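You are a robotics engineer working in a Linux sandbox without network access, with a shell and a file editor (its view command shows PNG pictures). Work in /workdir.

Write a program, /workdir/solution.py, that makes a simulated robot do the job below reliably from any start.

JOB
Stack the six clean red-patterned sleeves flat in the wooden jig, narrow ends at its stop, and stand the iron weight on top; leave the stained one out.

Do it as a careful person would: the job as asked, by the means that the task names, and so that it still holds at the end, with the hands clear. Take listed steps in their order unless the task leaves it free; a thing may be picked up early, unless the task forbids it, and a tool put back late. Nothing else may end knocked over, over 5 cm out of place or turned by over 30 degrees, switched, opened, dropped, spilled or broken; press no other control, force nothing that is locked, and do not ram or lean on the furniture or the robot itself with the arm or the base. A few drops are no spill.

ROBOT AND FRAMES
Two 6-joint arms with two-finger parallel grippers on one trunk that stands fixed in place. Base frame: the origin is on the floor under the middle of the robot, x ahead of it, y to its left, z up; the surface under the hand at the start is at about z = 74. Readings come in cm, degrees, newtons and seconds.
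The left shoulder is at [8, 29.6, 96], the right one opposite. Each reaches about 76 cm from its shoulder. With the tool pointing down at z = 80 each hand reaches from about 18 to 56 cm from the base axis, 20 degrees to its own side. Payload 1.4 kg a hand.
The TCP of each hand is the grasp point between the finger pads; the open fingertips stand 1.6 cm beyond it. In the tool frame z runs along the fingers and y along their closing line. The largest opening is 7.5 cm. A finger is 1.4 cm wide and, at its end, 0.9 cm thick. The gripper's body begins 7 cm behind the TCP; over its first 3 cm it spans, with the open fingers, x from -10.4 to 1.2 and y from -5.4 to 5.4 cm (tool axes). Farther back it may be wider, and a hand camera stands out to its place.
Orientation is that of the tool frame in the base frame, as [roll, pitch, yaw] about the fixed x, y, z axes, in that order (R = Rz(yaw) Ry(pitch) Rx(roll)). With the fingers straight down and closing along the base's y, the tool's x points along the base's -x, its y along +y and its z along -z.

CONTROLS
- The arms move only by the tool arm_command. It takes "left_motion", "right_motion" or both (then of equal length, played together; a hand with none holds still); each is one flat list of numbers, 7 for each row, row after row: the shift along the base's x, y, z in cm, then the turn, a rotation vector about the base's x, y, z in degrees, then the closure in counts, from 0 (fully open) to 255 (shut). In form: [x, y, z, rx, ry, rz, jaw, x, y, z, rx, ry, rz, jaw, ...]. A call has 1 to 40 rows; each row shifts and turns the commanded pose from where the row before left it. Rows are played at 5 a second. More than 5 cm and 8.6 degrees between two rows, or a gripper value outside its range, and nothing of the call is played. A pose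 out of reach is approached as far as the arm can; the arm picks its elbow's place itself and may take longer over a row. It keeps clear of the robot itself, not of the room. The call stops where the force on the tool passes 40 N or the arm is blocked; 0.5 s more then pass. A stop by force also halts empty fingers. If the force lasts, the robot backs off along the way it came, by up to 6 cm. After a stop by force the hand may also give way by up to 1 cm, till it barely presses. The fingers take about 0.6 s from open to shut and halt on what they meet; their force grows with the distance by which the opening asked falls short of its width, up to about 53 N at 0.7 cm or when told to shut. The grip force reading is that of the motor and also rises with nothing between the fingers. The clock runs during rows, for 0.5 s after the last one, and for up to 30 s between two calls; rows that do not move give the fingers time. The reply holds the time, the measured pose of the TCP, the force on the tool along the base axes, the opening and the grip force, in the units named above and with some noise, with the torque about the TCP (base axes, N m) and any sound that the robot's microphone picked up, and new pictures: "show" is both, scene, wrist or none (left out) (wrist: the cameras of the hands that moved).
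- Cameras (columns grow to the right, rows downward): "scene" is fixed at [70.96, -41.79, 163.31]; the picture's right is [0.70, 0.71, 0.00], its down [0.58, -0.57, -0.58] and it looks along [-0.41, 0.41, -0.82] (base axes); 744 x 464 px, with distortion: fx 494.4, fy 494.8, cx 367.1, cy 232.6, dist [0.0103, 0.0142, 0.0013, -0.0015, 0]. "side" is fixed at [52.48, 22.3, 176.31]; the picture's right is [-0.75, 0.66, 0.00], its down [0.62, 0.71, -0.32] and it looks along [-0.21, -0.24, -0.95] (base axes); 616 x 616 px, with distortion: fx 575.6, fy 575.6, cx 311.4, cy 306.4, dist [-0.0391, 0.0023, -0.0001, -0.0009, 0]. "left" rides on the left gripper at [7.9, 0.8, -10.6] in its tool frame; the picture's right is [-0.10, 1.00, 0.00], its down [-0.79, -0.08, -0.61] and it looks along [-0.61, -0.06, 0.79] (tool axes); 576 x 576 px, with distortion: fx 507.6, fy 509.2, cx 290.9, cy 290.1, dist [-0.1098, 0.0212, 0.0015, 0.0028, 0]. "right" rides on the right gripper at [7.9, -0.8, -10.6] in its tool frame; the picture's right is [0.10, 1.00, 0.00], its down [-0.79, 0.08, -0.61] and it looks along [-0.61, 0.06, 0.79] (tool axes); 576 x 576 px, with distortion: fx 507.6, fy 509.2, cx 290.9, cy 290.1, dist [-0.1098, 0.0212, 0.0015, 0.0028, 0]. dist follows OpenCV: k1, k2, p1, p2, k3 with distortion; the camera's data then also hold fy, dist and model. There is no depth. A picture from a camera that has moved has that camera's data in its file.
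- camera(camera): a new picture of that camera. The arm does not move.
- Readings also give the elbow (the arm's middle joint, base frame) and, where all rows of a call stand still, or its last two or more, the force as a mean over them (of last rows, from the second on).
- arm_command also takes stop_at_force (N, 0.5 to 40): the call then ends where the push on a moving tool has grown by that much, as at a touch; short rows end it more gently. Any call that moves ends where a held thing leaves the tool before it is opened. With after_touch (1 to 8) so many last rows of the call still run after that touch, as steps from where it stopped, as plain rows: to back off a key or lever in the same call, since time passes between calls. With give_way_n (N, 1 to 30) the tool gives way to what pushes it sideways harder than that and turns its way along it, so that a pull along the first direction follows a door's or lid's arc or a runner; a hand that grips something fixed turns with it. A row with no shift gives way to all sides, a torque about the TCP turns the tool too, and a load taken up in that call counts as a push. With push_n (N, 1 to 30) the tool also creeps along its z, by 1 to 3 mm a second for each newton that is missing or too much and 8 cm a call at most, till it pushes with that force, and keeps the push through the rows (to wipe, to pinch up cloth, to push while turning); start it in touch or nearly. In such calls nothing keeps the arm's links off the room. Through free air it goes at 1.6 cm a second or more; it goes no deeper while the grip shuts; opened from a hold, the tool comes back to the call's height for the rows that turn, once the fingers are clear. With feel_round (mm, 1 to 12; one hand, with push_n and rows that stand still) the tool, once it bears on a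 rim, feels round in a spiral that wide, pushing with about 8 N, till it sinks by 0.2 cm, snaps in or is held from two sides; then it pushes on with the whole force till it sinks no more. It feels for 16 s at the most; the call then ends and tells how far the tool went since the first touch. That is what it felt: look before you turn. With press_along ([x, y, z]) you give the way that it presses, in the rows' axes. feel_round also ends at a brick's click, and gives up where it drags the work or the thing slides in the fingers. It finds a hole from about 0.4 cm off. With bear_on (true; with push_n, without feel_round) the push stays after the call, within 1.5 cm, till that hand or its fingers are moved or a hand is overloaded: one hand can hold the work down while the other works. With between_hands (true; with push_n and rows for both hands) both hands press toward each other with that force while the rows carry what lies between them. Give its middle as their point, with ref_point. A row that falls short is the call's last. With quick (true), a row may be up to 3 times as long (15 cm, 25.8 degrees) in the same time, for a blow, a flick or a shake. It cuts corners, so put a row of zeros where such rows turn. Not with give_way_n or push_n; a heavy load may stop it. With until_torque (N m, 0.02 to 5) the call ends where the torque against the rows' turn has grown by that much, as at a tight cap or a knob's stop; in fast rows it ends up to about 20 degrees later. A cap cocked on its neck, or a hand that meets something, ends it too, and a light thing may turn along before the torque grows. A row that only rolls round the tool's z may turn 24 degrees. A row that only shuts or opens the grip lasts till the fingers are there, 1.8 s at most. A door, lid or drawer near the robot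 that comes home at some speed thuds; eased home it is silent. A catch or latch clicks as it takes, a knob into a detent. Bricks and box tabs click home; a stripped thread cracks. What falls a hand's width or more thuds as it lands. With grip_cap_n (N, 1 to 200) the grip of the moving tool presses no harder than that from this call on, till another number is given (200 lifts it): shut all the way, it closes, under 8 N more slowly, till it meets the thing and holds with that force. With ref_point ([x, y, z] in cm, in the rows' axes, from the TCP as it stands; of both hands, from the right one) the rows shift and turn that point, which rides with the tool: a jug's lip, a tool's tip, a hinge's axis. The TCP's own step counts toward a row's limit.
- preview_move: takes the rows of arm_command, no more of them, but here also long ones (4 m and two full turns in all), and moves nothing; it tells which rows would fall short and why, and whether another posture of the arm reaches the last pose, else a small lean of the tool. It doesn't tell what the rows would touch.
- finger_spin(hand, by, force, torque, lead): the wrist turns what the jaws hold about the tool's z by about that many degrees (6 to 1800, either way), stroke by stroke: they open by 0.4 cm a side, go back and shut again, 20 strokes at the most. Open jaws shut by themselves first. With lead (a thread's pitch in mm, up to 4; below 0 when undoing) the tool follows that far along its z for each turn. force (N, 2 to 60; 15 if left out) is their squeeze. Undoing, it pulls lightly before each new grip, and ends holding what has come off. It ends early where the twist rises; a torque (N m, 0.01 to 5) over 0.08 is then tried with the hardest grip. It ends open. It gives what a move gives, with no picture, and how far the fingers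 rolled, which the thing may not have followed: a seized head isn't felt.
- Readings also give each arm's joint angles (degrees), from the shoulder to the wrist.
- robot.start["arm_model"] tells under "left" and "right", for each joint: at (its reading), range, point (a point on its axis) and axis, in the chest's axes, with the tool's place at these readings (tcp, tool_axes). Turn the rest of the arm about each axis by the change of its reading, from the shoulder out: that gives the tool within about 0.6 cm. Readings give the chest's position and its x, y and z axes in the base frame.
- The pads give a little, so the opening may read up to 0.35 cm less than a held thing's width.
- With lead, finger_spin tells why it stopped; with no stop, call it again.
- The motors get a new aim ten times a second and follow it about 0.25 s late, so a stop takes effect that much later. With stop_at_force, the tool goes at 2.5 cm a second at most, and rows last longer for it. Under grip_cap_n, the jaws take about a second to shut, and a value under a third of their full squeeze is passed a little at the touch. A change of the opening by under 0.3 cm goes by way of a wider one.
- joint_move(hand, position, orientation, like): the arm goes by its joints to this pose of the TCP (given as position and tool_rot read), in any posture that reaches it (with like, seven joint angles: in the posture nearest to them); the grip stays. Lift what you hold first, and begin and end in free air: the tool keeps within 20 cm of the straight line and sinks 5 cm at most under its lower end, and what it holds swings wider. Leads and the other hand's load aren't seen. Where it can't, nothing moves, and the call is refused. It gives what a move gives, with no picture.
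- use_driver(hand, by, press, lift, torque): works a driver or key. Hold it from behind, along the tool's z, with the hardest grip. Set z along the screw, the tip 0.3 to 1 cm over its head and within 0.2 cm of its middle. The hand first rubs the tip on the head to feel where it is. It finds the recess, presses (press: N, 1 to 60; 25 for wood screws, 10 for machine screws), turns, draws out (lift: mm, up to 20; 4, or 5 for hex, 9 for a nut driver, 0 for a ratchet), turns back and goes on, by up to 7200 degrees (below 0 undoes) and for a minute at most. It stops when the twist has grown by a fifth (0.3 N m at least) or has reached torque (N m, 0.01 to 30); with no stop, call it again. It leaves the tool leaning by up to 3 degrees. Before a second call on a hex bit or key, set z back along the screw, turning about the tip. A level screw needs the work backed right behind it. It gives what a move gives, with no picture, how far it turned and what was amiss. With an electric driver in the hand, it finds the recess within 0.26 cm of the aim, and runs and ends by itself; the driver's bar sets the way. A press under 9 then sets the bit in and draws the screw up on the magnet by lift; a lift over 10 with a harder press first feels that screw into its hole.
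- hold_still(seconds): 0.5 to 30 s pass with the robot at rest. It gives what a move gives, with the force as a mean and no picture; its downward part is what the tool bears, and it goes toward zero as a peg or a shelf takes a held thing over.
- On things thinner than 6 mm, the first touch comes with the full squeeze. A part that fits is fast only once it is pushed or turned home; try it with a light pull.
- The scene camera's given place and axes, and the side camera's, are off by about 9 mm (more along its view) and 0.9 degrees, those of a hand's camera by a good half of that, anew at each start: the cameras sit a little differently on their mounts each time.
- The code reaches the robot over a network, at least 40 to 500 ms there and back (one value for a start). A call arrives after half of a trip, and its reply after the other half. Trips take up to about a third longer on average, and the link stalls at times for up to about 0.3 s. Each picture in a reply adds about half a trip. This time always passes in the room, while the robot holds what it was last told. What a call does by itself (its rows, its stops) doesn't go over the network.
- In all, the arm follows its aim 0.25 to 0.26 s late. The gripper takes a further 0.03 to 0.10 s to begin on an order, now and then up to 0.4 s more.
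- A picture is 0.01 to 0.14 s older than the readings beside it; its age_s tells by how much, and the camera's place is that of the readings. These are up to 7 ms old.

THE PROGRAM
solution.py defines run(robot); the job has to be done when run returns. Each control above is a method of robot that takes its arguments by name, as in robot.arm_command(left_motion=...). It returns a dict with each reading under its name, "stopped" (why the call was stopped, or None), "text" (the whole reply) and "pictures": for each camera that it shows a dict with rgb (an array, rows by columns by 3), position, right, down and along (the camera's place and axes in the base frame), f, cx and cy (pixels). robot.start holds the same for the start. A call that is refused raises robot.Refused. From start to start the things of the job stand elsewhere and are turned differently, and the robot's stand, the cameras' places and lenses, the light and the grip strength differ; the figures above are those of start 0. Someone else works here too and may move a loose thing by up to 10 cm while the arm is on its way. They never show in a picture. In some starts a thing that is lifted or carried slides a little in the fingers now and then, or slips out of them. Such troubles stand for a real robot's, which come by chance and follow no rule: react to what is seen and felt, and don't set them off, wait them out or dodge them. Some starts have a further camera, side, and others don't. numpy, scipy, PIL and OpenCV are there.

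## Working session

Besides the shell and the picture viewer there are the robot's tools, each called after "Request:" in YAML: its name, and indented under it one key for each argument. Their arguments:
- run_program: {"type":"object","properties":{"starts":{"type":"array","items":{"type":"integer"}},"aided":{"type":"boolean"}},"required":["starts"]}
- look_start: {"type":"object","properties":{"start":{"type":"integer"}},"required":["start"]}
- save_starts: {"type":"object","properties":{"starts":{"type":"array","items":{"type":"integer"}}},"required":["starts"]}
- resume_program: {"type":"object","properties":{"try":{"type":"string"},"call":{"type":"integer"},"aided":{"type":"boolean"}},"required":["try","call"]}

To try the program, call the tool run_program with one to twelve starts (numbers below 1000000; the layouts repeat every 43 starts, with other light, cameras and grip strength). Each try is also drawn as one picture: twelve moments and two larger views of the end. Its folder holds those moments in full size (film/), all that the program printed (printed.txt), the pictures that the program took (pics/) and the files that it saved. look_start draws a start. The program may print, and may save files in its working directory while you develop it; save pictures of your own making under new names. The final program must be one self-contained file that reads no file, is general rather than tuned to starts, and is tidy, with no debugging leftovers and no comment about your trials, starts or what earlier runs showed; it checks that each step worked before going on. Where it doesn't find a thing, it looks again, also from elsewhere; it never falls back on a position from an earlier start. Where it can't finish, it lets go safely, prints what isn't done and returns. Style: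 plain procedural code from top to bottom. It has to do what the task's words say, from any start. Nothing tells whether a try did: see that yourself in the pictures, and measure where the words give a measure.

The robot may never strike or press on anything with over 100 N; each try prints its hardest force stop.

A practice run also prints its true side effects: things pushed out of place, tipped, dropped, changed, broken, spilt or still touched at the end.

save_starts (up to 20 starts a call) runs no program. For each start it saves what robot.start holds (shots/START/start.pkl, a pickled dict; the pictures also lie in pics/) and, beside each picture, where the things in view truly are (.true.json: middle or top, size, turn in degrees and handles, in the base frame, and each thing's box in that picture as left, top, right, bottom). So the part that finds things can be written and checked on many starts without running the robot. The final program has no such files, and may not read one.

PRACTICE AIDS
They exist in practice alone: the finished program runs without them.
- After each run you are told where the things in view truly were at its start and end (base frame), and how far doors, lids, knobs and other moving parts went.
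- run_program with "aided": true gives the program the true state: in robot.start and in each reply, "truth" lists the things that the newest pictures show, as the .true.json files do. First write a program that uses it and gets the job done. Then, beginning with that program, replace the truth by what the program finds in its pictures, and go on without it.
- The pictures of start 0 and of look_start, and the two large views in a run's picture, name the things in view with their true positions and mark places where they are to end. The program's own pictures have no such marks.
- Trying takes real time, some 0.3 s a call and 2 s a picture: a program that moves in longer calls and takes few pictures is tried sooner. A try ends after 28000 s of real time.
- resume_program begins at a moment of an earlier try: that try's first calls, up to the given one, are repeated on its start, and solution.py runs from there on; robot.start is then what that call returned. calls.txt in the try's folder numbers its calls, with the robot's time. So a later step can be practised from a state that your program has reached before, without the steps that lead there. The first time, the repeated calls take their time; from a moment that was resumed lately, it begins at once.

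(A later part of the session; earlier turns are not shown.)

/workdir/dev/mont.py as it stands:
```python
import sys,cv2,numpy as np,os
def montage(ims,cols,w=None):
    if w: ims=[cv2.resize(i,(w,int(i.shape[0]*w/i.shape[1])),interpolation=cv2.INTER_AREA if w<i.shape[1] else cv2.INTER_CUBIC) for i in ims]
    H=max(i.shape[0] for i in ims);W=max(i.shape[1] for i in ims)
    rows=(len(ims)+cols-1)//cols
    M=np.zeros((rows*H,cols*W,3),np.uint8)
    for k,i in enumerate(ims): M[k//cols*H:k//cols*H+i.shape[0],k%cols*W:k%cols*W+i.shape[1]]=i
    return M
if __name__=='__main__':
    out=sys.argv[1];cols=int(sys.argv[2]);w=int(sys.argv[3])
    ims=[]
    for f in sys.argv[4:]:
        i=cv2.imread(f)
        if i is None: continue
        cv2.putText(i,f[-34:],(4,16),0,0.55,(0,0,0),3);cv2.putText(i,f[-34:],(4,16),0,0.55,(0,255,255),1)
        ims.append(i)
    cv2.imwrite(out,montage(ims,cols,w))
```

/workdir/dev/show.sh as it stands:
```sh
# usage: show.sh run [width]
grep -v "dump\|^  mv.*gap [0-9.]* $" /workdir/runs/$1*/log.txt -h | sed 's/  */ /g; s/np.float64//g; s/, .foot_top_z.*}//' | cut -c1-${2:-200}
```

Request:
run_program:
  starts: [5,11,14,9,18,2,29,4]
  aided: true

```text
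start 5: the program ran to its end; ended at 46 s after 33 calls; force stops 0; side effects: none; picture: runs/049_start5/film.png
truly, at the start (base frame, cm): red-patterned sleeve middle [43.4, 34.2, 75.0]; red-patterned sleeve middle [43.7, 26.9, 75.0]; red-patterned sleeve middle [44.0, 20.1, 75.0]; red-patterned sleeve middle [43.4, 12.9, 75.0]; red-patterned sleeve middle [44.0, -1.1, 75.0]; red-patterned sleeve middle [43.4, -8.2, 75.0]; round iron weight middle [73.0, -17.4, 76.3], turned -16.0 degrees; red locking key middle [33.5, -42.0, 75.0], turned -83.0 degrees; red locking key middle [41.5, -42.0, 75.0], turned -98.0 degrees; stained red-patterned sleeve middle [43.7, 6.1, 75.0]; steel printing frame middle [36.0, -59.5, 74.9], turned -90.0 degrees; spit picture block middle [52.8, -46.5, 75.2], turned -2.0 degrees; letter a block middle [52.8, -40.0, 75.2], turned -87.0 degrees; letter r block middle [52.8, -53.0, 75.2], turned -96.0 degrees; letter o block middle [60.5, -45.6, 75.2], turned -85.0 degrees; letter m block middle [60.5, -40.0, 75.2], turned -94.0 degrees
truly, at the end (base frame, cm): red-patterned sleeve middle [43.4, 34.2, 75.0]; red-patterned sleeve middle [43.7, 26.9, 75.0]; red-patterned sleeve middle [44.0, 20.1, 75.0]; red-patterned sleeve middle [43.4, 12.9, 75.0]; red-patterned sleeve middle [44.0, -1.1, 75.0]; red-patterned sleeve middle [43.4, -8.2, 75.0]; round iron weight middle [45.0, -24.7, 77.5], turned -8.0 degrees; red locking key middle [33.5, -42.0, 75.0], turned -83.0 degrees; stained red-patterned sleeve middle [43.7, 6.1, 75.0]; red locking key middle [41.5, -42.0, 75.0], turned -98.0 degrees; steel printing frame middle [36.0, -59.5, 74.9], turned -90.0 degrees; spit picture block middle [52.8, -46.5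, 75.2], turned -2.0 degrees; letter a block middle [52.8, -40.0, 75.2], turned -87.0 degrees; letter r block middle [52.8, -53.0, 75.2], turned -96.0 degrees; letter o block middle [60.5, -45.6, 75.2], turned -85.0 degrees; letter m block middle [60.5, -40.0, 75.2], turned -94.0 degrees

start 11: the program ran to its end; ended at 54 s after 38 calls; force stops 0; side effects: none; picture: runs/049_start11/film.png
truly, at the start (base frame, cm): red-patterned sleeve middle [43.4, 39.2, 75.0]; red-patterned sleeve middle [43.7, 31.9, 75.0]; red-patterned sleeve middle [44.0, 25.1, 75.0]; red-patterned sleeve middle [43.4, 17.9, 75.0]; red-patterned sleeve middle [44.0, 4.0, 75.0]; red-patterned sleeve middle [43.4, -3.1, 75.0]; round iron weight middle [70.1, -8.1, 76.3], turned -48.0 degrees; red locking key middle [33.5, -37.0, 75.0], turned -83.0 degrees; red locking key middle [41.5, -37.0, 75.0], turned -98.0 degrees; steel printing frame middle [36.0, -54.5, 74.9], turned -90.0 degrees; stained red-patterned sleeve middle [43.7, 11.2, 75.0]; spit picture block middle [52.8, -41.5, 75.2], turned -2.0 degrees; letter r block middle [52.8, -48.0, 75.2], turned -96.0 degrees; letter a block middle [52.8, -35.0, 75.2], turned -87.0 degrees; letter o block middle [60.5, -40.5, 75.2], turned -85.0 degrees; letter a block middle [60.5, -46.1, 75.2], turned 88.0 degrees
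truly, at the end (base frame, cm): red-patterned sleeve middle [43.4, 39.2, 75.0]; red-patterned sleeve middle [43.7, 31.9, 75.0]; red-patterned sleeve middle [44.0, 25.1, 75.0]; red-patterned sleeve middle [43.4, 17.9, 75.0]; red-patterned sleeve middle [44.0, 4.0, 75.0]; red-patterned sleeve middle [43.4, -3.1, 75.0]; round iron weight middle [43.0, -19.8, 77.5], turned -40.0 degrees; red locking key middle [33.5, -37.0, 75.0], turned -83.0 degrees; stained red-patterned sleeve middle [43.7, 11.2, 75.0]; steel printing frame middle [36.0, -54.5, 74.9], turned -90.0 degrees; red locking key middle [41.5, -37.0, 75.0], turned -98.0 degrees; spit picture block middle [52.8, -41.5, 75.2], turned -2.0 degrees; letter r block middle [52.8, -48.0, 75.2], turned -96.0 degrees; letter a block middle [52.8, -35.0, 75.2], turned -87.0 degrees; letter o block middle [60.5, -40.5, 75.2], turned -85.0 degrees; letter a block middle [60.5, -46.1, 75.2], turned 88.0 degrees

start 14: the program ran to its end; ended at 53 s after 35 calls; force stops 0; side effects: none; picture: runs/049_start14/film.png
truly, at the start (base frame, cm): red-patterned sleeve middle [38.4, 44.2, 75.0]; red-patterned sleeve middle [38.7, 36.9, 75.0]; red-patterned sleeve middle [39.0, 30.1, 75.0]; red-patterned sleeve middle [38.4, 22.9, 75.0]; red-patterned sleeve middle [39.0, 9.0, 75.0]; red-patterned sleeve middle [38.4, 1.9, 75.0]; round iron weight middle [66.6, -4.7, 76.3], turned -130.0 degrees; red locking key middle [28.5, -32.0, 75.0], turned -83.0 degrees; steel printing frame middle [31.0, -49.5, 74.9], turned -90.0 degrees; red locking key middle [36.5, -32.0, 75.0], turned -98.0 degrees; letter r block middle [47.8, -43.0, 75.2], turned -96.0 degrees; stained red-patterned sleeve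 middle [38.7, 16.2, 75.0]; spit picture block middle [47.8, -36.5, 75.2], turned -2.0 degrees; letter a block middle [47.8, -30.0, 75.2], turned -87.0 degrees; letter a block middle [55.5, -41.1, 75.2], turned 88.0 degrees; letter o block middle [55.5, -35.5, 75.2], turned -85.0 degrees
truly, at the end (base frame, cm): red-patterned sleeve middle [38.4, 44.2, 75.0]; red-patterned sleeve middle [38.7, 36.9, 75.0]; red-patterned sleeve middle [39.0, 30.1, 75.0]; red-patterned sleeve middle [38.4, 22.9, 75.0]; red-patterned sleeve middle [39.0, 9.0, 75.0]; red-patterned sleeve middle [38.4, 1.9, 75.0]; round iron weight middle [38.0, -15.2, 77.5], turned -115.0 degrees; red locking key middle [28.5, -32.0, 75.0], turned -83.0 degrees; steel printing frame middle [31.0, -49.5, 74.9], turned -90.0 degrees; red locking key middle [36.5, -32.0, 75.0], turned -98.0 degrees; stained red-patterned sleeve middle [38.7, 16.2, 75.0]; letter r block middle [47.8, -43.0, 75.2], turned -96.0 degrees; spit picture block middle [47.8, -36.5, 75.2], turned -2.0 degrees; letter a block middle [47.8, -30.0, 75.2], turned -87.0 degrees; yellow spacing bar middle [33.5, -67.0, 74.6], turned 2.0 degrees; letter a block middle [55.5, -41.1, 75.2], turned 88.0 degrees

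start 9: the program ran to its end; ended at 49 s after 36 calls; force stops 0; side effects: none; picture: runs/049_start9/film.png
truly, at the start (base frame, cm): red-patterned sleeve middle [43.4, 44.2, 75.0]; red-patterned sleeve middle [43.7, 36.9, 75.0]; red-patterned sleeve middle [44.0, 30.1, 75.0]; red-patterned sleeve middle [43.4, 22.9, 75.0]; red-patterned sleeve middle [44.0, 8.9, 75.0]; red-patterned sleeve middle [43.4, 1.8, 75.0]; round iron weight middle [70.0, -17.4, 76.3], turned 96.0 degrees; stained red-patterned sleeve middle [43.7, 16.1, 75.0]; red locking key middle [33.5, -32.0, 75.0], turned -83.0 degrees; steel printing frame middle [36.0, -49.5, 74.9], turned -90.0 degrees; red locking key middle [41.5, -32.0, 75.0], turned -98.0 degrees; letter r block middle [52.8, -43.0, 75.2], turned -96.0 degrees; spit picture block middle [52.8, -36.5, 75.2], turned -2.0 degrees; letter a block middle [52.8, -30.0, 75.2], turned -87.0 degrees; yellow spacing bar middle [38.5, -67.0, 74.6], turned 2.0 degrees; letter a block middle [60.5, -41.1, 75.2], turned 88.0 degrees
truly, at the end (base frame, cm): red-patterned sleeve middle [43.4, 44.2, 75.0]; red-patterned sleeve middle [43.7, 36.9, 75.0]; red-patterned sleeve middle [44.0, 30.1, 75.0]; red-patterned sleeve middle [43.4, 22.9, 75.0]; red-patterned sleeve middle [44.0, 8.9, 75.0]; red-patterned sleeve middle [43.4, 1.8, 75.0]; round iron weight middle [43.0, -14.6, 77.5], turned 119.0 degrees; stained red-patterned sleeve middle [43.7, 16.1, 75.0]; red locking key middle [33.5, -32.0, 75.0], turned -83.0 degrees; steel printing frame middle [36.0, -49.5, 74.9], turned -90.0 degrees; red locking key middle [41.5, -32.0, 75.0], turned -98.0 degrees; letter r block middle [52.8, -43.0, 75.2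], turned -96.0 degrees; spit picture block middle [52.8, -36.5, 75.2], turned -2.0 degrees; yellow spacing bar middle [38.5, -67.0, 74.6], turned 2.0 degrees; letter a block middle [52.8, -30.0, 75.2], turned -87.0 degrees; letter a block middle [60.5, -41.1, 75.2], turned 88.0 degrees

start 18: the program ran to its end; ended at 43 s after 32 calls; force stops 0; side effects: none; picture: runs/049_start18/film.png
truly, at the start (base frame, cm): red-patterned sleeve middle [43.4, 34.2, 75.0]; red-patterned sleeve middle [43.7, 26.9, 75.0]; red-patterned sleeve middle [44.0, 20.1, 75.0]; red-patterned sleeve middle [43.4, 12.9, 75.0]; red-patterned sleeve middle [44.0, -1.1, 75.0]; red-patterned sleeve middle [43.4, -8.2, 75.0]; round iron weight middle [69.2, -18.0, 76.3], turned 179.0 degrees; red locking key middle [33.5, -42.0, 75.0], turned -83.0 degrees; red locking key middle [41.5, -42.0, 75.0], turned -98.0 degrees; steel printing frame middle [36.0, -59.5, 74.9], turned -90.0 degrees; stained red-patterned sleeve middle [43.7, 6.1, 75.0]; spit picture block middle [52.8, -46.5, 75.2], turned -2.0 degrees; letter a block middle [52.8, -40.0, 75.2], turned -87.0 degrees; letter r block middle [52.8, -53.0, 75.2], turned -96.0 degrees; letter o block middle [60.5, -45.6, 75.2], turned -85.0 degrees; letter m block middle [60.5, -40.0, 75.2], turned -94.0 degrees
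truly, at the end (base frame, cm): red-patterned sleeve middle [43.4, 34.2, 75.0]; red-patterned sleeve middle [43.7, 26.9, 75.0]; red-patterned sleeve middle [44.0, 20.1, 75.0]; red-patterned sleeve middle [43.4, 12.9, 75.0]; red-patterned sleeve middle [44.0, -1.1, 75.0]; red-patterned sleeve middle [43.4, -8.2, 75.0]; round iron weight middle [43.6, -25.6, 77.5], turned -173.0 degrees; red locking key middle [33.5, -42.0, 75.0], turned -83.0 degrees; red locking key middle [41.5, -42.0, 75.0], turned -98.0 degrees; steel printing frame middle [36.0, -59.5, 74.9], turned -90.0 degrees; stained red-patterned sleeve middle [43.7, 6.1, 75.0]; spit picture block middle [52.8, -46.5, 75.2], turned -2.0 degrees; letter a block middle [52.8, -40.0, 75.2], turned -87.0 degrees; letter r block middle [52.8, -53.0, 75.2], turned -96.0 degrees; yellow spacing bar middle [38.5, -77.0, 74.6], turned 2.0 degrees; letter o block middle [60.5, -45.6, 75.2], turned -85.0 degrees

start 2: the program ran to its end; ended at 111 s after 65 calls; force stops 0; side effects: none; picture: runs/049_start2/film.png
truly, at the start (base frame, cm): red-patterned sleeve middle [33.4, 34.2, 75.0]; red-patterned sleeve middle [33.7, 26.9, 75.0]; red-patterned sleeve middle [34.0, 20.1, 75.0]; red-patterned sleeve middle [33.4, 12.9, 75.0]; red-patterned sleeve middle [34.0, -1.1, 75.0]; red-patterned sleeve middle [33.4, -8.2, 75.0]; round iron weight middle [64.8, -29.9, 76.3], turned -159.0 degrees; stained red-patterned sleeve middle [33.7, 6.1, 75.0]; red locking key middle [23.5, -42.0, 75.0], turned -83.0 degrees; red locking key middle [31.5, -42.0, 75.0], turned -98.0 degrees; steel printing frame middle [26.0, -59.5, 74.9], turned -90.0 degrees; spit picture block middle [42.8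, -46.5, 75.2], turned -2.0 degrees; letter r block middle [42.8, -53.0, 75.2], turned -96.0 degrees; letter a block middle [42.8, -40.0, 75.2], turned -87.0 degrees; letter o block middle [50.5, -45.6, 75.2], turned -85.0 degrees; letter a block middle [50.5, -51.1, 75.2], turned 88.0 degrees
truly, at the end (base frame, cm): red-patterned sleeve middle [33.4, 34.2, 75.0]; red-patterned sleeve middle [33.7, 26.9, 75.0]; red-patterned sleeve middle [34.0, 20.1, 75.0]; red-patterned sleeve middle [33.4, 12.9, 75.0]; red-patterned sleeve middle [34.0, -1.1, 75.0]; red-patterned sleeve middle [33.4, -8.2, 75.0]; round iron weight middle [32.5, -25.7, 77.5], turned -113.0 degrees; stained red-patterned sleeve middle [33.7, 6.1, 75.0]; red locking key middle [23.5, -42.0, 75.0], turned -83.0 degrees; red locking key middle [31.5, -42.0, 75.0], turned -98.0 degrees; steel printing frame middle [26.0, -59.5, 74.9], turned -90.0 degrees; spit picture block middle [42.8, -46.5, 75.2], turned -2.0 degrees; letter r block middle [42.8, -53.0, 75.2], turned -96.0 degrees; letter a block middle [42.8, -40.0, 75.2], turned -87.0 degrees; letter o block middle [50.5, -45.6, 75.2], turned -85.0 degrees; letter a block middle [50.5, -51.1, 75.2], turned 88.0 degrees

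start 29: the program ran to its end; ended at 55 s after 38 calls; force stops 0; side effects: none; picture: runs/049_start29/film.png
truly, at the start (base frame, cm): red-patterned sleeve middle [33.4, 34.2, 75.0]; red-patterned sleeve middle [33.7, 26.9, 75.0]; red-patterned sleeve middle [34.0, 20.1, 75.0]; red-patterned sleeve middle [33.4, 12.9, 75.0]; red-patterned sleeve middle [34.0, -1.1, 75.0]; red-patterned sleeve middle [33.4, -8.2, 75.0]; round iron weight middle [54.8, -29.7, 76.3], turned 49.0 degrees; red locking key middle [23.5, -42.0, 75.0], turned -83.0 degrees; red locking key middle [31.5, -42.0, 75.0], turned -98.0 degrees; steel printing frame middle [26.0, -59.5, 74.9], turned -90.0 degrees; stained red-patterned sleeve middle [33.7, 6.1, 75.0]; spit picture block middle [42.8, -46.5, 75.2], turned -2.0 degrees; letter r block middle [42.8, -53.0, 75.2], turned -96.0 degrees; letter a block middle [42.8, -40.0, 75.2], turned -87.0 degrees; letter o block middle [50.5, -45.6, 75.2], turned -85.0 degrees; letter a block middle [50.5, -51.1, 75.2], turned 88.0 degrees
truly, at the end (base frame, cm): red-patterned sleeve middle [33.4, 34.2, 75.0]; red-patterned sleeve middle [33.7, 26.9, 75.0]; red-patterned sleeve middle [34.0, 20.1, 75.0]; red-patterned sleeve middle [33.4, 12.9, 75.0]; red-patterned sleeve middle [34.0, -1.1, 75.0]; red-patterned sleeve middle [33.4, -8.2, 75.0]; round iron weight middle [32.1, -24.4, 77.5], turned 61.0 degrees; red locking key middle [23.5, -42.0, 75.0], turned -83.0 degrees; red locking key middle [31.5, -42.0, 75.0], turned -98.0 degrees; steel printing frame middle [26.0, -59.5, 74.9], turned -90.0 degrees; stained red-patterned sleeve middle [33.7, 6.1, 75.0]; spit picture block middle [42.8, -46.5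, 75.2], turned -2.0 degrees; letter r block middle [42.8, -53.0, 75.2], turned -96.0 degrees; letter a block middle [42.8, -40.0, 75.2], turned -87.0 degrees; letter o block middle [50.5, -45.6, 75.2], turned -85.0 degrees; letter a block middle [50.5, -51.1, 75.2], turned 88.0 degrees

start 4: the program ran to its end; ended at 119 s after 78 calls; force stops 0; side effects: none; picture: runs/049_start4/film.png
truly, at the start (base frame, cm): red-patterned sleeve middle [38.4, 49.2, 75.0]; red-patterned sleeve middle [38.7, 41.9, 75.0]; red-patterned sleeve middle [39.0, 35.1, 75.0]; red-patterned sleeve middle [38.4, 27.9, 75.0]; red-patterned sleeve middle [39.0, 13.9, 75.0]; red-patterned sleeve middle [38.4, 6.8, 75.0]; round iron weight middle [58.3, 2.4, 76.3], turned 34.0 degrees; steel printing frame middle [31.0, -44.5, 74.9], turned -90.0 degrees; red locking key middle [28.5, -27.0, 75.0], turned -83.0 degrees; red locking key middle [36.5, -27.0, 75.0], turned -98.0 degrees; stained red-patterned sleeve middle [38.7, 21.1, 75.0]; letter r block middle [47.8, -38.0, 75.2], turned -96.0 degrees; spit picture block middle [47.8, -31.5, 75.2], turned -2.0 degrees; letter a block middle [47.8, -25.0, 75.2], turned -87.0 degrees; letter a block middle [55.5, -36.1, 75.2], turned 88.0 degrees; letter s block middle [55.5, -41.7, 75.2], turned -93.0 degrees
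truly, at the end (base frame, cm): red-patterned sleeve middle [38.4, 49.2, 75.0]; red-patterned sleeve middle [38.7, 41.9, 75.0]; red-patterned sleeve middle [39.0, 35.1, 75.0]; red-patterned sleeve middle [38.4, 27.9, 75.0]; red-patterned sleeve middle [39.0, 13.9, 75.0]; red-patterned sleeve middle [38.4, 6.8, 75.0]; round iron weight middle [38.2, -9.4, 77.5], turned -45.0 degrees; red locking key middle [28.5, -27.0, 75.0], turned -83.0 degrees; steel printing frame middle [31.0, -44.5, 74.9], turned -90.0 degrees; stained red-patterned sleeve middle [38.7, 21.1, 75.0]; red locking key middle [36.5, -27.0, 75.0], turned -98.0 degrees; letter r block middle [47.8, -38.0, 75.2], turned -96.0 degrees; spit picture block middle [47.8, -31.5, 75.2], turned -2.0 degrees; letter a block middle [47.8, -25.0, 75.2], turned -87.0 degrees; letter a block middle [55.5, -36.1, 75.2], turned 88.0 degrees; letter s block middle [55.5, -41.7, 75.2], turned -93.0 degrees
```

```bash
cd /workdir; for s in 2 4; do echo == $s; grep -A400 -m1 "scene weight" runs/049_start$s/log.txt | sed 's/  */ /g; s/, .foot_top_z.*}//' | grep -v dump | cut -c1-170 | head -90; done; grep -h "knob \[" runs/049_*/log.txt | sed 's/  */ /g'; grep -l stopped runs/049_*/log.txt
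```

```text
== 2
 scene weight [ 65.36 -29.38 74. ] 0.6068773174373234 False [45.71 -5.8 74. ]
 TRUE [-0.1 16.5 -0.6] z0.1 [ 0.5 23.5 -0.2] z0.1 s[ 0.2 30.5 0.6] z0.1 [-0.1 37.5 -0.4] z0.1 [ 0.5 44.5 0.2] z0.1 [ 0.2 51.5 -0.6] z0.1 [-0.1 58.5 0.6] z0.1
 WEIGHT [ 64.8 -29.9 76.3] jig [44.95 -5.4 76.3 ] {'tilt': 0 
 plan right 33 3 [ 65.36 -29.38 74. ] [ 0.58 48.06]
 mv r t 14.9 err [-0.23 0.29 -0.29] [0.16 0.55 0.24] F [-8.8 -0.8 -1.4] gap 7.5 
 mv r t 16.6 err [-0.37 -0.05 -0.55] [-0.16 0.63 -0.47] F [ 1.3 -0.8 2.1] gap 7.5 
 knob [1.4 2.1 0. ] 0.83 [ 1.25 1.78 -0.03] 0.99
 plan right 40 3 [ 66.61 -27.6 74. ] [ 2.25 48.06]
 mv r t 18.8 err [0.1 0.52 0.26] [ 0.46 -0.23 0.7 ] F [-6.2 -0.2 1.5] gap 7.5 
 knob [0. 0.7 0. ] 0.72 [-0.63 0.42 0.29] 0.98
 mv r t 20.6 err [-0.16 -0.05 0.05] [ 0.1 0.03 -0.32] F [-11.4 -0.1 1.3] gap 7.5 
 mv r t 22.2 err [ 0.03 -0.02 0.11] [ 0.1 -0.26 -0.02] F [-12. -0.1 0.7] gap 7.5 
 WEIGHT [ 64.7 -29.8 76.3] jig [44.85 -5.3 76.3 ] {'tilt': 0 ('tcp-knob', array([1.39, 2.59, 0.76]))
 mv r t 27.2 err [ 0.11 -0.08 -0.26] [-0.06 -0.21 -0.16] F [-3.1 -0.1 -4.4] gap 0.01 
 WEIGHT [ 62.9 -29.8 76.3] jig [43.05 -5.3 76.3 ] {'tilt': 0 ('tcp-knob', array([3.3 , 2.51, 7.49]))
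 mv r t 28.6 err [-0.07 -0.03 -0.07] [-0.01 0.2 -0. ] F [ 0.1 0.9 -0.3] gap 0.01 stopped in row 1 (right hand): the held thing left the tool; the commanded pose is now th
 mv r t 33.3 err [ 0.1 0.06 -0.05] [ 0. -0.1 0.1] F [-2.1 -0.3 -4.3] gap 6.03 
 mv r t 37.3 err [0.19 0.28 0.16] [-0.22 -0.73 -1.1 ] F [ 4.1 -2.8 3.3] gap 6.03 
 scene weight [ 63.26 -30.08 74. ] 0.851931702942762 False [43.59 -6.46 74. ]
 WEIGHT [ 62.9 -29.8 76.3] jig [43.05 -5.3 76.3 ] {'tilt': 0 
 plan right 33 3 [ 63.26 -30.08 74. ] [-0.1 48.06]
 mv r t 42.0 err [-0.32 0.1 -0.53] [-0.11 1.35 0.26] F [-7.6 -0.9 -1.1] gap 7.5 
 mv r t 43.7 err [-0.56 -0.14 -0.98] [-0.17 1.54 -0.39] F [ 2.1 -0.4 1.4] gap 7.5 
 knob [1.4 2.8 0. ] 0.83 [1.42 2.55 0.01] 0.99
 plan right 33 3 [ 64.68 -27.53 74. ] [ 2.39 48.06]
 mv r t 46.0 err [0.11 0.19 0.33] [ 0.1 -0.35 0.28] F [-9.9 -0.7 -0.5] gap 7.5 
 knob [0. 0.7 0. ] 0.8 [-0.39 0.44 -0.02] 0.98
 mv r t 48.0 err [ 0.05 -0.22 0.27] [-0.23 -0.17 -0.04] F [-11. -0.9 1.4] gap 7.5 
 mv r t 49.6 err [-0.3 0.12 -0.1 ] [ 0.1 0.33 -0.12] F [-11.9 -0.8 1.8] gap 7.5 
 WEIGHT [ 62.9 -29.5 76.3] jig [43.05 -5. 76.3 ] {'tilt': 0 ('tcp-knob', array([1.13, 2.49, 0.42]))
 mv r t 55.4 err [ 0.18 -0.11 0.33] [-0.06 -0.7 -0.05] F [0.1 0.2 0.3] gap 0.0 stopped in row 7 (right hand): the held thing left the tool; the commanded pose is now the 
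 WEIGHT [ 61.4 -29.5 76.3] jig [41.55 -5. 76.3 ] {'tilt': 0 ('tcp-knob', array([2.81, 2.37, 7.75]))
 mv r t 57.0 err [ 0. -0.01 -0.01] [-0.08 -0. -0.06] F [ 0. -0.1 -0.2] gap 0.0 
 mv r t 61.7 err [0.12 0.03 0.05] [ 0.01 -0.2 0.1 ] F [-1. -0.8 -4.7] gap 6.02 
 mv r t 65.8 err [0.1 0.23 0.07] [-0.33 -0.72 -1.1 ] F [ 4.7 -3.7 2.2] gap 6.02 
 scene weight [ 61.86 -29.38 74. ] 0.8163193224001273 False [42.21 -5.74 74. ]
 WEIGHT [ 61.4 -29.5 76.3] jig [41.55 -5. 76.3 ] {'tilt': 0 
 plan right 25 3 [ 61.86 -29.38 74. ] [ 0.62 36.06]
 mv r t 70.8 err [-0.07 -0.09 -0.31] [-0.01 0.36 0.14] F [-9.2 -0.4 -1.1] gap 7.48 
 mv r t 72.4 err [-0.44 -0.03 -0.76] [-0.27 0.84 -0.08] F [-0.7 -1.2 2.5] gap 7.48 
 knob [0.7 2.1 0. ] 0.82 [ 1.37 2.31 -0.32] 0.99
 plan right 33 3 [ 63.23 -27.07 74. ] [ 2.91 48.06]
 mv r t 74.5 err [ 0.03 0.27 -0.08] [0.16 0.25 0.11] F [ 2.1 -0.5 3.1] gap 7.48 
 knob [0. 0. 0.] 0.8 [-0.61 0.09 0.37] 0.98
 mv r t 76.1 err [ 0.05 -0.15 0.4 ] [-0.07 -0.16 -0.05] F [-10.6 -0.1 1.1] gap 7.48 
 mv r t 77.8 err [0.05 0.1 0.11] [ 0.1 -0.15 0.05] F [-10.8 -1.6 2. ] gap 7.48 
 WEIGHT [ 61.4 -29.3 76.3] jig [41.55 -4.8 76.3 ] {'tilt': 0 ('tcp-knob', array([1.62, 2.33, 0.83]))
 mv r t 82.7 err [-1.27 -0.08 -2.39] [-0.21 3.59 -0. ] F [-1.4 -0.9 -8. ] gap 2.59 
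 WEIGHT [ 59.8 -29.4 80.8] jig [39.95 -4.9 80.8 ] {'tilt': 4 ('tcp-knob', array([1.95, 2.35, 0.94]))
 mv r t 88.6 err [ 0.23 -0.31 0.69] [-0.49 -0.61 -1.02] F [ 5.4 -1.8 -3.8] gap 2.59 
 WEIGHT [ 33.3 -26. 84.6] jig [13.45 -1.5 84.6 ] {'tilt': 1 ('tcp-knob', array([1.06, 1.72, 0.58]))
 mv r t 91.1 err [-0.76 -0.04 -0.66] [-0.4 2.06 0.27] F [ 0.6 -0.3 -0.6] gap 2.59 
 WEIGHT [ 32.3 -25.7 80.8] jig [12.45 -1.2 80.8 ] {'tilt': 3 ('tcp-knob', array([1.08, 1.69, 0.54]))
 mv r t 93.0 err [-0.22 0.04 -0.19] [ 0.21 0.91 -0.27] F [-0.4 0.7 0.1] gap 2.59 
 WEIGHT [ 32.9 -25.5 79.7] jig [13.05 -1. 79.7 ] {'tilt': 2 ('tcp-knob', array([1.01, 1.56, 0.6 ]))
 mv r t 94.9 err [-0.09 -0.09 -0.14] [-0.42 0.11 -0.03] F [ 0.8 -0.3 -0.2] gap 2.59 
 WEIGHT [ 33. -25.7 78.4] jig [13.15 -1.2 78.4 ] {'tilt': 1 ('tcp-knob', array([1.05, 1.64, 0.66]))
 mv r t 96.5 err [-0. 0. -0.] [0. 0.07 0.08] F [-0.7 -0.1 -2.3] gap 2.59 
 mv r t 97.8 err [0.04 0.01 0.05] [ 0.07 -0.12 0.08] F [-2.2 -1.3 0.1] gap 2.59 
 mv r t 99.0 err [ 0.24 -0. 0.33] [-0. -0.76 0.03] F [-6.1 -0.4 2.6] gap 2.59 
 mv r t 100.2 err [0.42 0.05 0.61] [ 0.11 -1.35 0.08] F [-6.5 0.1 4.3] gap 2.59 
 WEIGHT [ 32.5 -25.7 77.6] jig [12.65 -1.2 77.6 ] {'tilt': 3 ('tcp-knob', array([1.05, 1.62, 0.59]))
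 mv r t 101.8 err [ 0.01 -0.06 0.01] [-0. 0. -0.1] F [-2.3 0.1 2.8] gap 2.59 
 mv r t 106.3 err [0.25 0.07 0.45] [ 0.22 -1.21 0.14] F [-0.6 1.7 -4.1] gap 5.97 
 mv r t 109.1 err [ 0.48 -0.11 -0.25] [ 0.46 -0.63 0.31] F [-3.1 3.1 -2.1] gap 5.97 
 scene weight [ 32.06 -25.38 75.2 ] 0.8731060805569237 True [12.48 -1.22 75.2 ]
 WEIGHT [ 32.5 -25.7 77.5] jig [12.65 -1.2 77.5 ] {'tilt': 0 
 TRUE end [-0.1 16.5 -0.6] z0.1 [ 0.5 23.5 -0.2] z0.1 s[ 0.2 30.5 0.6] z0.1 [-0.1 37.5 -0.4] z0.1 [ 0.5 44.5 0.2] z0.1 [ 0.2 51.5 -0.6] z0.1 [-0.1 58.5 0.6] z0.1
== 4
 scene weight [58.17 0.94 74. ] 0.7836190494882924 False [33.87 10.89 74. ]
 TRUE [-0.1 16.5 -0.6] z0.1 [ 0.5 23.5 -0.2] z0.1 s[ 0.2 30.5 0.6] z0.1 [-0.1 37.5 -0.4] z0.1 [ 0.5 44.5 0.2] z0.1 [ 0.2 51.5 -0.6] z0.1 [-0.1 58.5 0.6] z0.1
 WEIGHT [58.3 2.4 76.3] jig [33.45 11.9 76.3 ] {'tilt': 0 
 plan right 40 3 [58.17 0.94 74. ] [30.67 32.59]
 mv r t 14.2 err [-0.51 0.02 0.01] [-0.23 0.69 -0.04] F [-7.7 -4.4 -0.8] gap 7.5 
 mv r t 15.8 err [-0.17 0.11 0.02] [0.16 0.49 0.35] F [0.2 0.7 2.3] gap 7.5 
 knob [0.7 2.1 0. ] 0.79 [ 0.77 2.53 -0.1 ] 0.99
 plan right 45 3 [58.94 3.47 74. ] [44.31 32.59]
 mv r t 18.1 err [-0.11 -0.03 0.1 ] [ 0.32 -0.14 -0.02] F [-8.5 -3.8 1.2] gap 7.5 
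 knob [-2.1 -2.1 0. ] 0.7 [-0.73 -0.34 0.38] 0.96
 mv r t 19.8 err [0.1 0.25 0.29] [ 0.4 -0.59 -0.61] F [-8.5 -5.3 0.9] gap 7.5 
 mv r t 21.1 err [0.15 0.04 0.21] [-0.15 0.05 0.06] F [-10. -5.4 2.3] gap 7.5 
 WEIGHT [58.5 2.2 76.3] jig [33.65 11.7 76.3 ] {'tilt': 0 ('tcp-knob', array([-0.26, 1.11, 0.84]))
 mv r t 25.5 err [-1.57 -0.94 -3.53] [-2.72 4.5 0.04] F [-0.7 -0.7 -8.3] gap 2.7 
 WEIGHT [56.6 1.2 79.5] jig [31.75 10.7 79.5 ] {'tilt': 5 ('tcp-knob', array([0.08, 1.17, 1.11]))
 mv r t 29.9 err [4.02 2.7 2.18] [ 2.09 -2.89 2.03] F [-4.5 -2. -0.1] gap 0.0 stopped in row 18 (right hand): the held thing left the tool; the commanded pose is now the 
 mv r t 33.4 err [1.06 0.77 1.53] [ 1.71 -2.24 1.1 ] F [ 5.9 1.1 -0.3] gap 0.0 
 WEIGHT [47.2 -6.1 78.6] jig [22.35 3.4 78.6 ] {'tilt': 28 ('tcp-knob', array([-7.55, -2.3 , 7.28]))
 mv r t 34.8 err [ 0.01 0.01 -0.04] [-0. 0. 0.1] F [-1.2 -0.9 0.2] gap 0.0 
 mv r t 39.1 err [0.52 0.31 0.12] [ 0.24 -0.26 0.68] F [-0.8 1.2 -4.1] gap 5.98 
 mv r t 42.2 err [-0.08 0.51 -0.85] [0.94 1.22 0.07] F [-4.9 1.6 -2.6] gap 5.98 
 scene weight [46.87 -5.96 75.2 ] 0.7854376052211336 True [22.69 3.8 75.2 ]
 WEIGHT [47.2 -6.1 78.6] jig [22.35 3.4 78.6 ] {'tilt': 28 
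 plan right 15 3 [46.87 -5.96 75.2 ] [30.47 32.59]
 mv r t 45.8 err [-0.28 0.14 -0.73] [-0.37 1.55 0.08] F [-6.9 -4.3 -2.1] gap 7.48 
 mv r t 47.3 err [-0.1 -0.02 0.1 ] [-0.39 0.63 0.16] F [7. 3. 1.4] gap 7.48 
 knob [1.4 1.4 0. ] 0.72 [0.23 0.96 1.34] 0.95
 plan right 15 3 [47.1 -5. 75.2] [31.32 32.59]
 mv r t 49.1 err [ 0.31 -0.03 -0.59] [-0.31 0.67 -0.26] F [-9.2 -4.7 -0.1] gap 7.48 
 knob [0. 0.7 0. ] 0.83 [-0.19 0.36 -0.27] 0.96
 mv r t 50.8 err [-0.02 -0.06 0.08] [-0.12 0.2 0.41] F [ 0. -0.3 1.9] gap 7.48 
 mv r t 52.0 err [ 0.08 0.07 -0.01] [ 0.19 -0.11 0.04] F [-0.6 -1.2 2.6] gap 7.48 
 WEIGHT [44.1 -8.2 77.5] jig [19.25 1.3 77.5 ] {'tilt': 0 ('tcp-knob', array([3.27, 3.76, 1.9 ]))
 mv r t 57.9 err [-0.49 -0.2 0.06] [-0.45 0.91 0.14] F [-9.2 -5.1 -0.3] gap 7.48 
 mv r t 59.0 err [0.22 0.13 0.24] [ 0.33 -0.5 -0.09] F [-9. -4.5 0.1] gap 7.48 
 mv r t 60.0 err [-0.22 -0.04 -0.08] [-0.31 0.52 0.11] F [-0.5 -0.6 2.7] gap 7.48 
 WEIGHT [44.1 -8.2 77.5] jig [19.25 1.3 77.5 ] {'tilt': 0 ('tcp-knob', array([2.4 , 3.41, 0.61]))
 mv r t 65.5 err [ 0.16 0.15 -0.06] [ 0.31 -0.28 -0.06] F [-8.7 -4.5 1.1] gap 7.44 
 WEIGHT [44.1 -8.2 77.5] jig [19.25 1.3 77.5 ] {'tilt': 0 ('tcp-knob', array([2.54, 5.33, 0.15]))
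 mv r t 75.4 err [ 0.5 -0.02 0.42] [ 1.22 0.64 -1.75] F [-9.6 -4.5 0.5] gap 7.47 
 mv r t 79.6 err [ 0.61 -0.17 -0.52] [ 0.67 2.04 -1.45] F [ 0.1 -0.3 -3.6] gap 5.99 
 mv r t 83.1 err [-0.18 0.52 -0.68] [ 1.05 -0.28 -1.72] F [-0.6 -0.4 -3.5] gap 5.99 
 scene weight [44.07 -8.16 75.2 ] 0.8583935986883344 True [19.93 1.55 75.2 ]
 WEIGHT [44.1 -8.2 77.5] jig [19.25 1.3 77.5 ] {'tilt': 0 
 plan right 15 3 [44.07 -8.16 75.2 ] [29.85 32.59]
 mv r t 86.5 err [-0.76 0.18 -1.09] [ 1.12 2.35 -0.68] F [-5.5 -2.7 -1.9] gap 7.45 
 mv r t 88.0 err [-0.9 -0.01 -1.18] [ 0.46 2.69 -0.38] F [1.1 0.4 2.4] gap 7.45 
 knob [0. 0.7 0. ] 0.82 [0.24 0.19 0.05] 0.99
 plan right 15 3 [44.31 -7.97 75.2 ] [29.91 32.59]
 mv r t 89.8 err [-0.31 -0.1 0.05] [ 0.1 0.42 -0.3 ] F [-5.5 -2.5 0.7] gap 7.45 
 knob [0. 0.7 0. ] 0.8 [-0.16 0.2 0.06] 0.99
 mv r t 91.4 err [-0.06 -0.16 0.17] [ 0.1 0.41 -0.3 ] F [-6.2 -3.9 0.5] gap 7.45 
 mv r t 92.9 err [0.03 0.02 0.05] [-0.05 0.1 0.02] F [-5.2 -4.4 1.1] gap 7.45 
 WEIGHT [44.2 -8.3 77.5] jig [19.35 1.2 77.5 ] {'tilt': 0 ('tcp-knob', array([0.01, 0.6 , 0.83]))
 mv r t 97.3 err [-0.63 -0.38 -1.12] [-0.68 1.69 -0.03] F [-0.4 -2.3 -7.2] gap 2.68 
 WEIGHT [43.4 -8.8 83.2] jig [18.55 0.7 83.2 ] {'tilt': 2 ('tcp-knob', array([0.18, 0.73, 1.01]))
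 mv r t 99.4 err [ 0.05 -0.03 -0.25] [ 0.16 0.15 -1.11] F [ 8. 3.6 -4.4] gap 2.68 
 WEIGHT [38.7 -9.2 83.5] jig [13.85 0.3 83.5 ] {'tilt': 0 ('tcp-knob', array([0.01, 0.39, 1.02]))
 mv r t 101.2 err [-0.25 -0.07 -0.63] [-0.5 0.76 0.24] F [ 1.2 -0.4 -0.8] gap 2.68 
 WEIGHT [38.4 -9.4 80.8] jig [13.55 0.1 80.8 ] {'tilt': 1 ('tcp-knob', array([0.01, 0.55, 0.84]))
 mv r t 102.7 err [-0.08 -0.14 -0.19] [-0.08 0.31 -0.23] F [ 0.1 0.6 -0.7] gap 2.68 
 WEIGHT [38.5 -9.3 79.7] jig [13.65 0.2 79.7 ] {'tilt': 0 ('tcp-knob', array([0.08, 0.38, 0.87]))
 mv r t 104.2 err [-0.02 0.01 0.04] [-0.28 0.08 0.39] F [-1.7 -0.8 -1.9] gap 2.68 
 WEIGHT [38.6 -9.3 78.6] jig [13.75 0.2 78.6 ] {'tilt': 0 ('tcp-knob', array([0.04, 0.54, 0.91]))
 mv r t 105.5 err [ 0.1 -0.02 0.24] [ 0.28 -0.44 0.1 ] F [-0.4 0.2 -1.2] gap 2.68 
 mv r t 106.6 err [-0.03 0.03 0.05] [ 0.12 -0.04 -0.08] F [-5. -4.6 -2.1] gap 2.68 
 mv r t 107.7 err [0.04 0.02 0.11] [ 0.19 -0.17 0.22] F [-4.3 -3.1 -2.9] gap 2.68 
 mv r t 108.7 err [0.18 0.09 0.39] [ 0.16 -0.29 -0.1 ] F [-6.4 -4.7 0.1] gap 2.68 
 mv r t 109.8 err [0.28 0.17 0.65] [ 0.42 -0.69 -0.2 ] F [ 0.2 -0.6 4.1] gap 2.68 
 WEIGHT [38.2 -9.5 77.6] jig [13.35 0. 77.6 ] {'tilt': 2 ('tcp-knob', array([0.07, 0.48, 0.78]))
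 mv r t 111.2 err [ 0.09 -0.08 0.06] [ 0.62 1.05 -1.26] F [-6.9 -3.7 0. ] gap 2.68 
 mv r t 115.3 err [ 0.68 0.19 -0.18] [ 0.7 1.53 -1.51] F [-1.8 1.1 -2.7] gap 5.96 
 mv r t 118.4 err [-0.07 0.54 -0.26] [ 1.15 -0.36 -1.42] F [-0.3 -0.4 -3.9] gap 5.96 
 scene weight [38.17 -9.16 75.2 ] 0.8533051165177679 True [14.04 0.45 75.2 ]
 WEIGHT [38.2 -9.4 77.5] jig [13.35 0.1 77.5 ] {'tilt': 0 
 TRUE end [-0.1 16.5 -0.6] z0.1 [ 0.5 23.5 -0.2] z0.1 s[ 0.2 30.5 0.6] z0.1 [-0.1 37.5 -0.4] z0.1 [ 0.5 44.5 0.2] z0.1 [ 0.2 51.5 -0.6] z0.1 [-0.1 58.5 0.6] z0.1
 knob [-0.7 0. 0. ] 0.69 [ 0.93 2.07 -0.17] 0.96
 knob [-1.4 -0.7 0. ] 0.65 [-0.14 0.16 0.05] 0.93
 knob [0. 1.4 0. ] 0.76 [ 1.5 1.94 -0.83] 0.97
 knob [-1.4 0. 0. ] 0.59 [-0.42 0.03 0.11] 0.95
 knob [-2.1 2.1 0. ] 0.74 [-0.23 2.41 0.68] 0.97
 knob [-1.4 -0.7 0. ] 0.71 [-0.5 0.04 -0.42] 0.96
 knob [1.4 2.1 0. ] 0.83 [ 1.25 1.78 -0.03] 0.99
 knob [0. 0.7 0. ] 0.72 [-0.63 0.42 0.29] 0.98
 knob [1.4 2.8 0. ] 0.83 [1.42 2.55 0.01] 0.99
 knob [0. 0.7 0. ] 0.8 [-0.39 0.44 -0.02] 0.98
 knob [0.7 2.1 0. ] 0.82 [ 1.37 2.31 -0.32] 0.99
 knob [0. 0. 0.] 0.8 [-0.61 0.09 0.37] 0.98
 knob [0.7 0. 0. ] 0.96 [ 0.75 0.03 -0.81] 0.99
 knob [0. 0. 0.] 0.84 [-0.09 0.3 0.32] 0.98
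 knob [0.7 2.1 0. ] 0.79 [ 0.77 2.53 -0.1 ] 0.99
 knob [-2.1 -2.1 0. ] 0.7 [-0.73 -0.34 0.38] 0.96
 knob [1.4 1.4 0. ] 0.72 [0.23 0.96 1.34] 0.95
 knob [0. 0.7 0. ] 0.83 [-0.19 0.36 -0.27] 0.96
 knob [0. 0.7 0. ] 0.82 [0.24 0.19 0.05] 0.99
 knob [0. 0.7 0. ] 0.8 [-0.16 0.2 0.06] 0.99
 knob [0. 2.8 0. ] 0.7 [-0.01 2.55 1.45] 0.94
 knob [-2.1 -0.7 0. ] 0.45 [ 0.22 -0.06 -0.48] 0.95
 knob [0. 0.7 0. ] 0.72 [ 1.12 0.6 -0.23] 0.96
 knob [-1.4 0. 0. ] 0.68 [-0.48 0.03 0. ] 0.96
runs/049_start2/log.txt
runs/049_start4/log.txt
```

```bash
cd /workdir; head -18 runs/049_start2/calls.txt; cat > solution.py <<'E'
import numpy as np, cv2
def run(robot):
    def show(tag, r):
        print(tag, r['t'], r['right_position'], r['right_tool_rot'], r['right_force'], r['right_finger_gap'], r['right_grip_force'], r['stopped'])
        for t in r.get('truth', []):
            if 'weight' in t['name']: print('   ', t['centre'], t.get('tilt')); break
    def pics(tag):
        for c in ('right', 'scene'):
            r = robot.camera(camera=c); cv2.imwrite('x_%s_%s.png' % (tag, c), r['pictures'][c]['rgb'][..., ::-1])
    show('start', robot.start); pics('0')
    show('shut', robot.arm_command(right_motion=[0,0,0,0,0,0,255]*5, show='wrist')); pics('1')
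    for k in range(4):
        show('up', robot.arm_command(right_motion=[0,0,1.2,0,0,0,255]*2, show='scene'))
        if k in (1, 3): pics(str(2 + k))
E
```

```text
1 3.2 s arm_command
2 6.0 s arm_command
3 9.4 s arm_command
4 9.7 s camera
5 10.2 s camera
6 10.8 s camera
7 14.9 s arm_command
8 16.6 s arm_command
9 18.8 s arm_command
10 20.6 s arm_command
11 22.2 s arm_command
12 24.4 s arm_command
13 24.8 s camera
14 27.2 s arm_command
15 27.5 s camera
16 28.6 s arm_command
17 30.6 s arm_command
18 33.3 s arm_command
```

Request:
resume_program:
  try: "049_start2"
  call: 11
  aided: true

```text
start 2: the program ran to its end; ended at 33 s after 13 calls; force stops 0; side effects: none; picture: runs/050_start2/film.png
truly, at the start (base frame, cm): red-patterned sleeve middle [33.4, 34.2, 75.0]; red-patterned sleeve middle [33.7, 26.9, 75.0]; red-patterned sleeve middle [34.0, 20.1, 75.0]; red-patterned sleeve middle [33.4, 12.9, 75.0]; red-patterned sleeve middle [34.0, -1.1, 75.0]; red-patterned sleeve middle [33.4, -8.2, 75.0]; round iron weight middle [64.8, -29.9, 76.3], turned -159.0 degrees; stained red-patterned sleeve middle [33.7, 6.1, 75.0]; red locking key middle [23.5, -42.0, 75.0], turned -83.0 degrees; red locking key middle [31.5, -42.0, 75.0], turned -98.0 degrees; steel printing frame middle [26.0, -59.5, 74.9], turned -90.0 degrees; spit picture block middle [42.8, -46.5, 75.2], turned -2.0 degrees; letter r block middle [42.8, -53.0, 75.2], turned -96.0 degrees; letter a block middle [42.8, -40.0, 75.2], turned -87.0 degrees; letter o block middle [50.5, -45.6, 75.2], turned -85.0 degrees; letter a block middle [50.5, -51.1, 75.2], turned 88.0 degrees
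truly, at the end (base frame, cm): red-patterned sleeve middle [33.4, 34.2, 75.0]; red-patterned sleeve middle [33.7, 26.9, 75.0]; red-patterned sleeve middle [34.0, 20.1, 75.0]; red-patterned sleeve middle [33.4, 12.9, 75.0]; red-patterned sleeve middle [34.0, -1.1, 75.0]; red-patterned sleeve middle [33.4, -8.2, 75.0]; round iron weight middle [62.1, -29.8, 76.3], turned -159.0 degrees; letter m block middle [50.5, -40.0, 75.2], turned -94.0 degrees; letter o block middle [50.5, -45.6, 75.2], turned -85.0 degrees; stained red-patterned sleeve middle [33.7, 6.1, 75.0]; letter a block middle [42.8, -40.0, 75.2], turned -87.0 degrees; letter a block middle [50.5, -51.1, 75.2], turned 88.0 degrees; spit picture block middle [42.8, -46.5, 75.2], turned -2.0 degrees; printing forme leaflet middle [70.4, -59.5, 87.3], turned -90.0 degrees; letter s block middle [50.5, -56.7, 75.2], turned -93.0 degrees; letter r block middle [42.8, -53.0, 75.2], turned -96.0 degrees
start 21.7 [65.28, -29.73, 77.98] [178.2, 37.6, -180.0] [-8.4, 0.2, 2.3] 7.49 0.0 None
    [64.8, -29.9, 76.3] 0
shut 24.8 [65.3, -29.81, 77.99] [178.4, 37.6, -179.9] [-11.4, -0.7, 1.7] 2.69 55.6 None
    [64.8, -29.7, 76.3] 0
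up 27.1 [64.73, -29.78, 78.1] [178.4, 35.7, -179.9] [-6.5, 0.2, -4.4] 2.69 56.0 None
    [64.1, -29.7, 76.3] 0
up 28.5 [63.8, -29.78, 78.25] [178.4, 32.8, -179.9] [-1.3, 0.3, -6.4] 2.69 56.4 None
    [63.1, -29.8, 76.3] 1
up 30.8 [64.32, -29.75, 81.63] [178.4, 33.8, -179.9] [-1.3, -0.9, -2.7] 2.73 0.0 None
    [62.1, -29.8, 76.3] 0
up 32.0 [64.88, -29.82, 83.05] [178.5, 35.4, -179.9] [0.0, 0.0, -0.5] 0.0 40.3 stopped in row 2 (right hand): the held thing left the tool; the commanded pose is now the measured one
    [62.1, -29.8, 76.3] 0
```

```bash
cd /workdir; python3 - <<'E'
import cv2
for k in ('1','3'):
    im=cv2.imread(f'runs/050_start2/x_{k}_scene.png'); cv2.imwrite(f'dev/c{k}.png', cv2.resize(im[220:420,330:530],None,fx=3,fy=3,interpolation=cv2.INTER_CUBIC))
E
python3 dev/mont.py dev/a.png 4 450 runs/050_start2/x_1_right.png runs/050_start2/x_3_right.png dev/c1.png dev/c3.png
```

```text
(no output)
```

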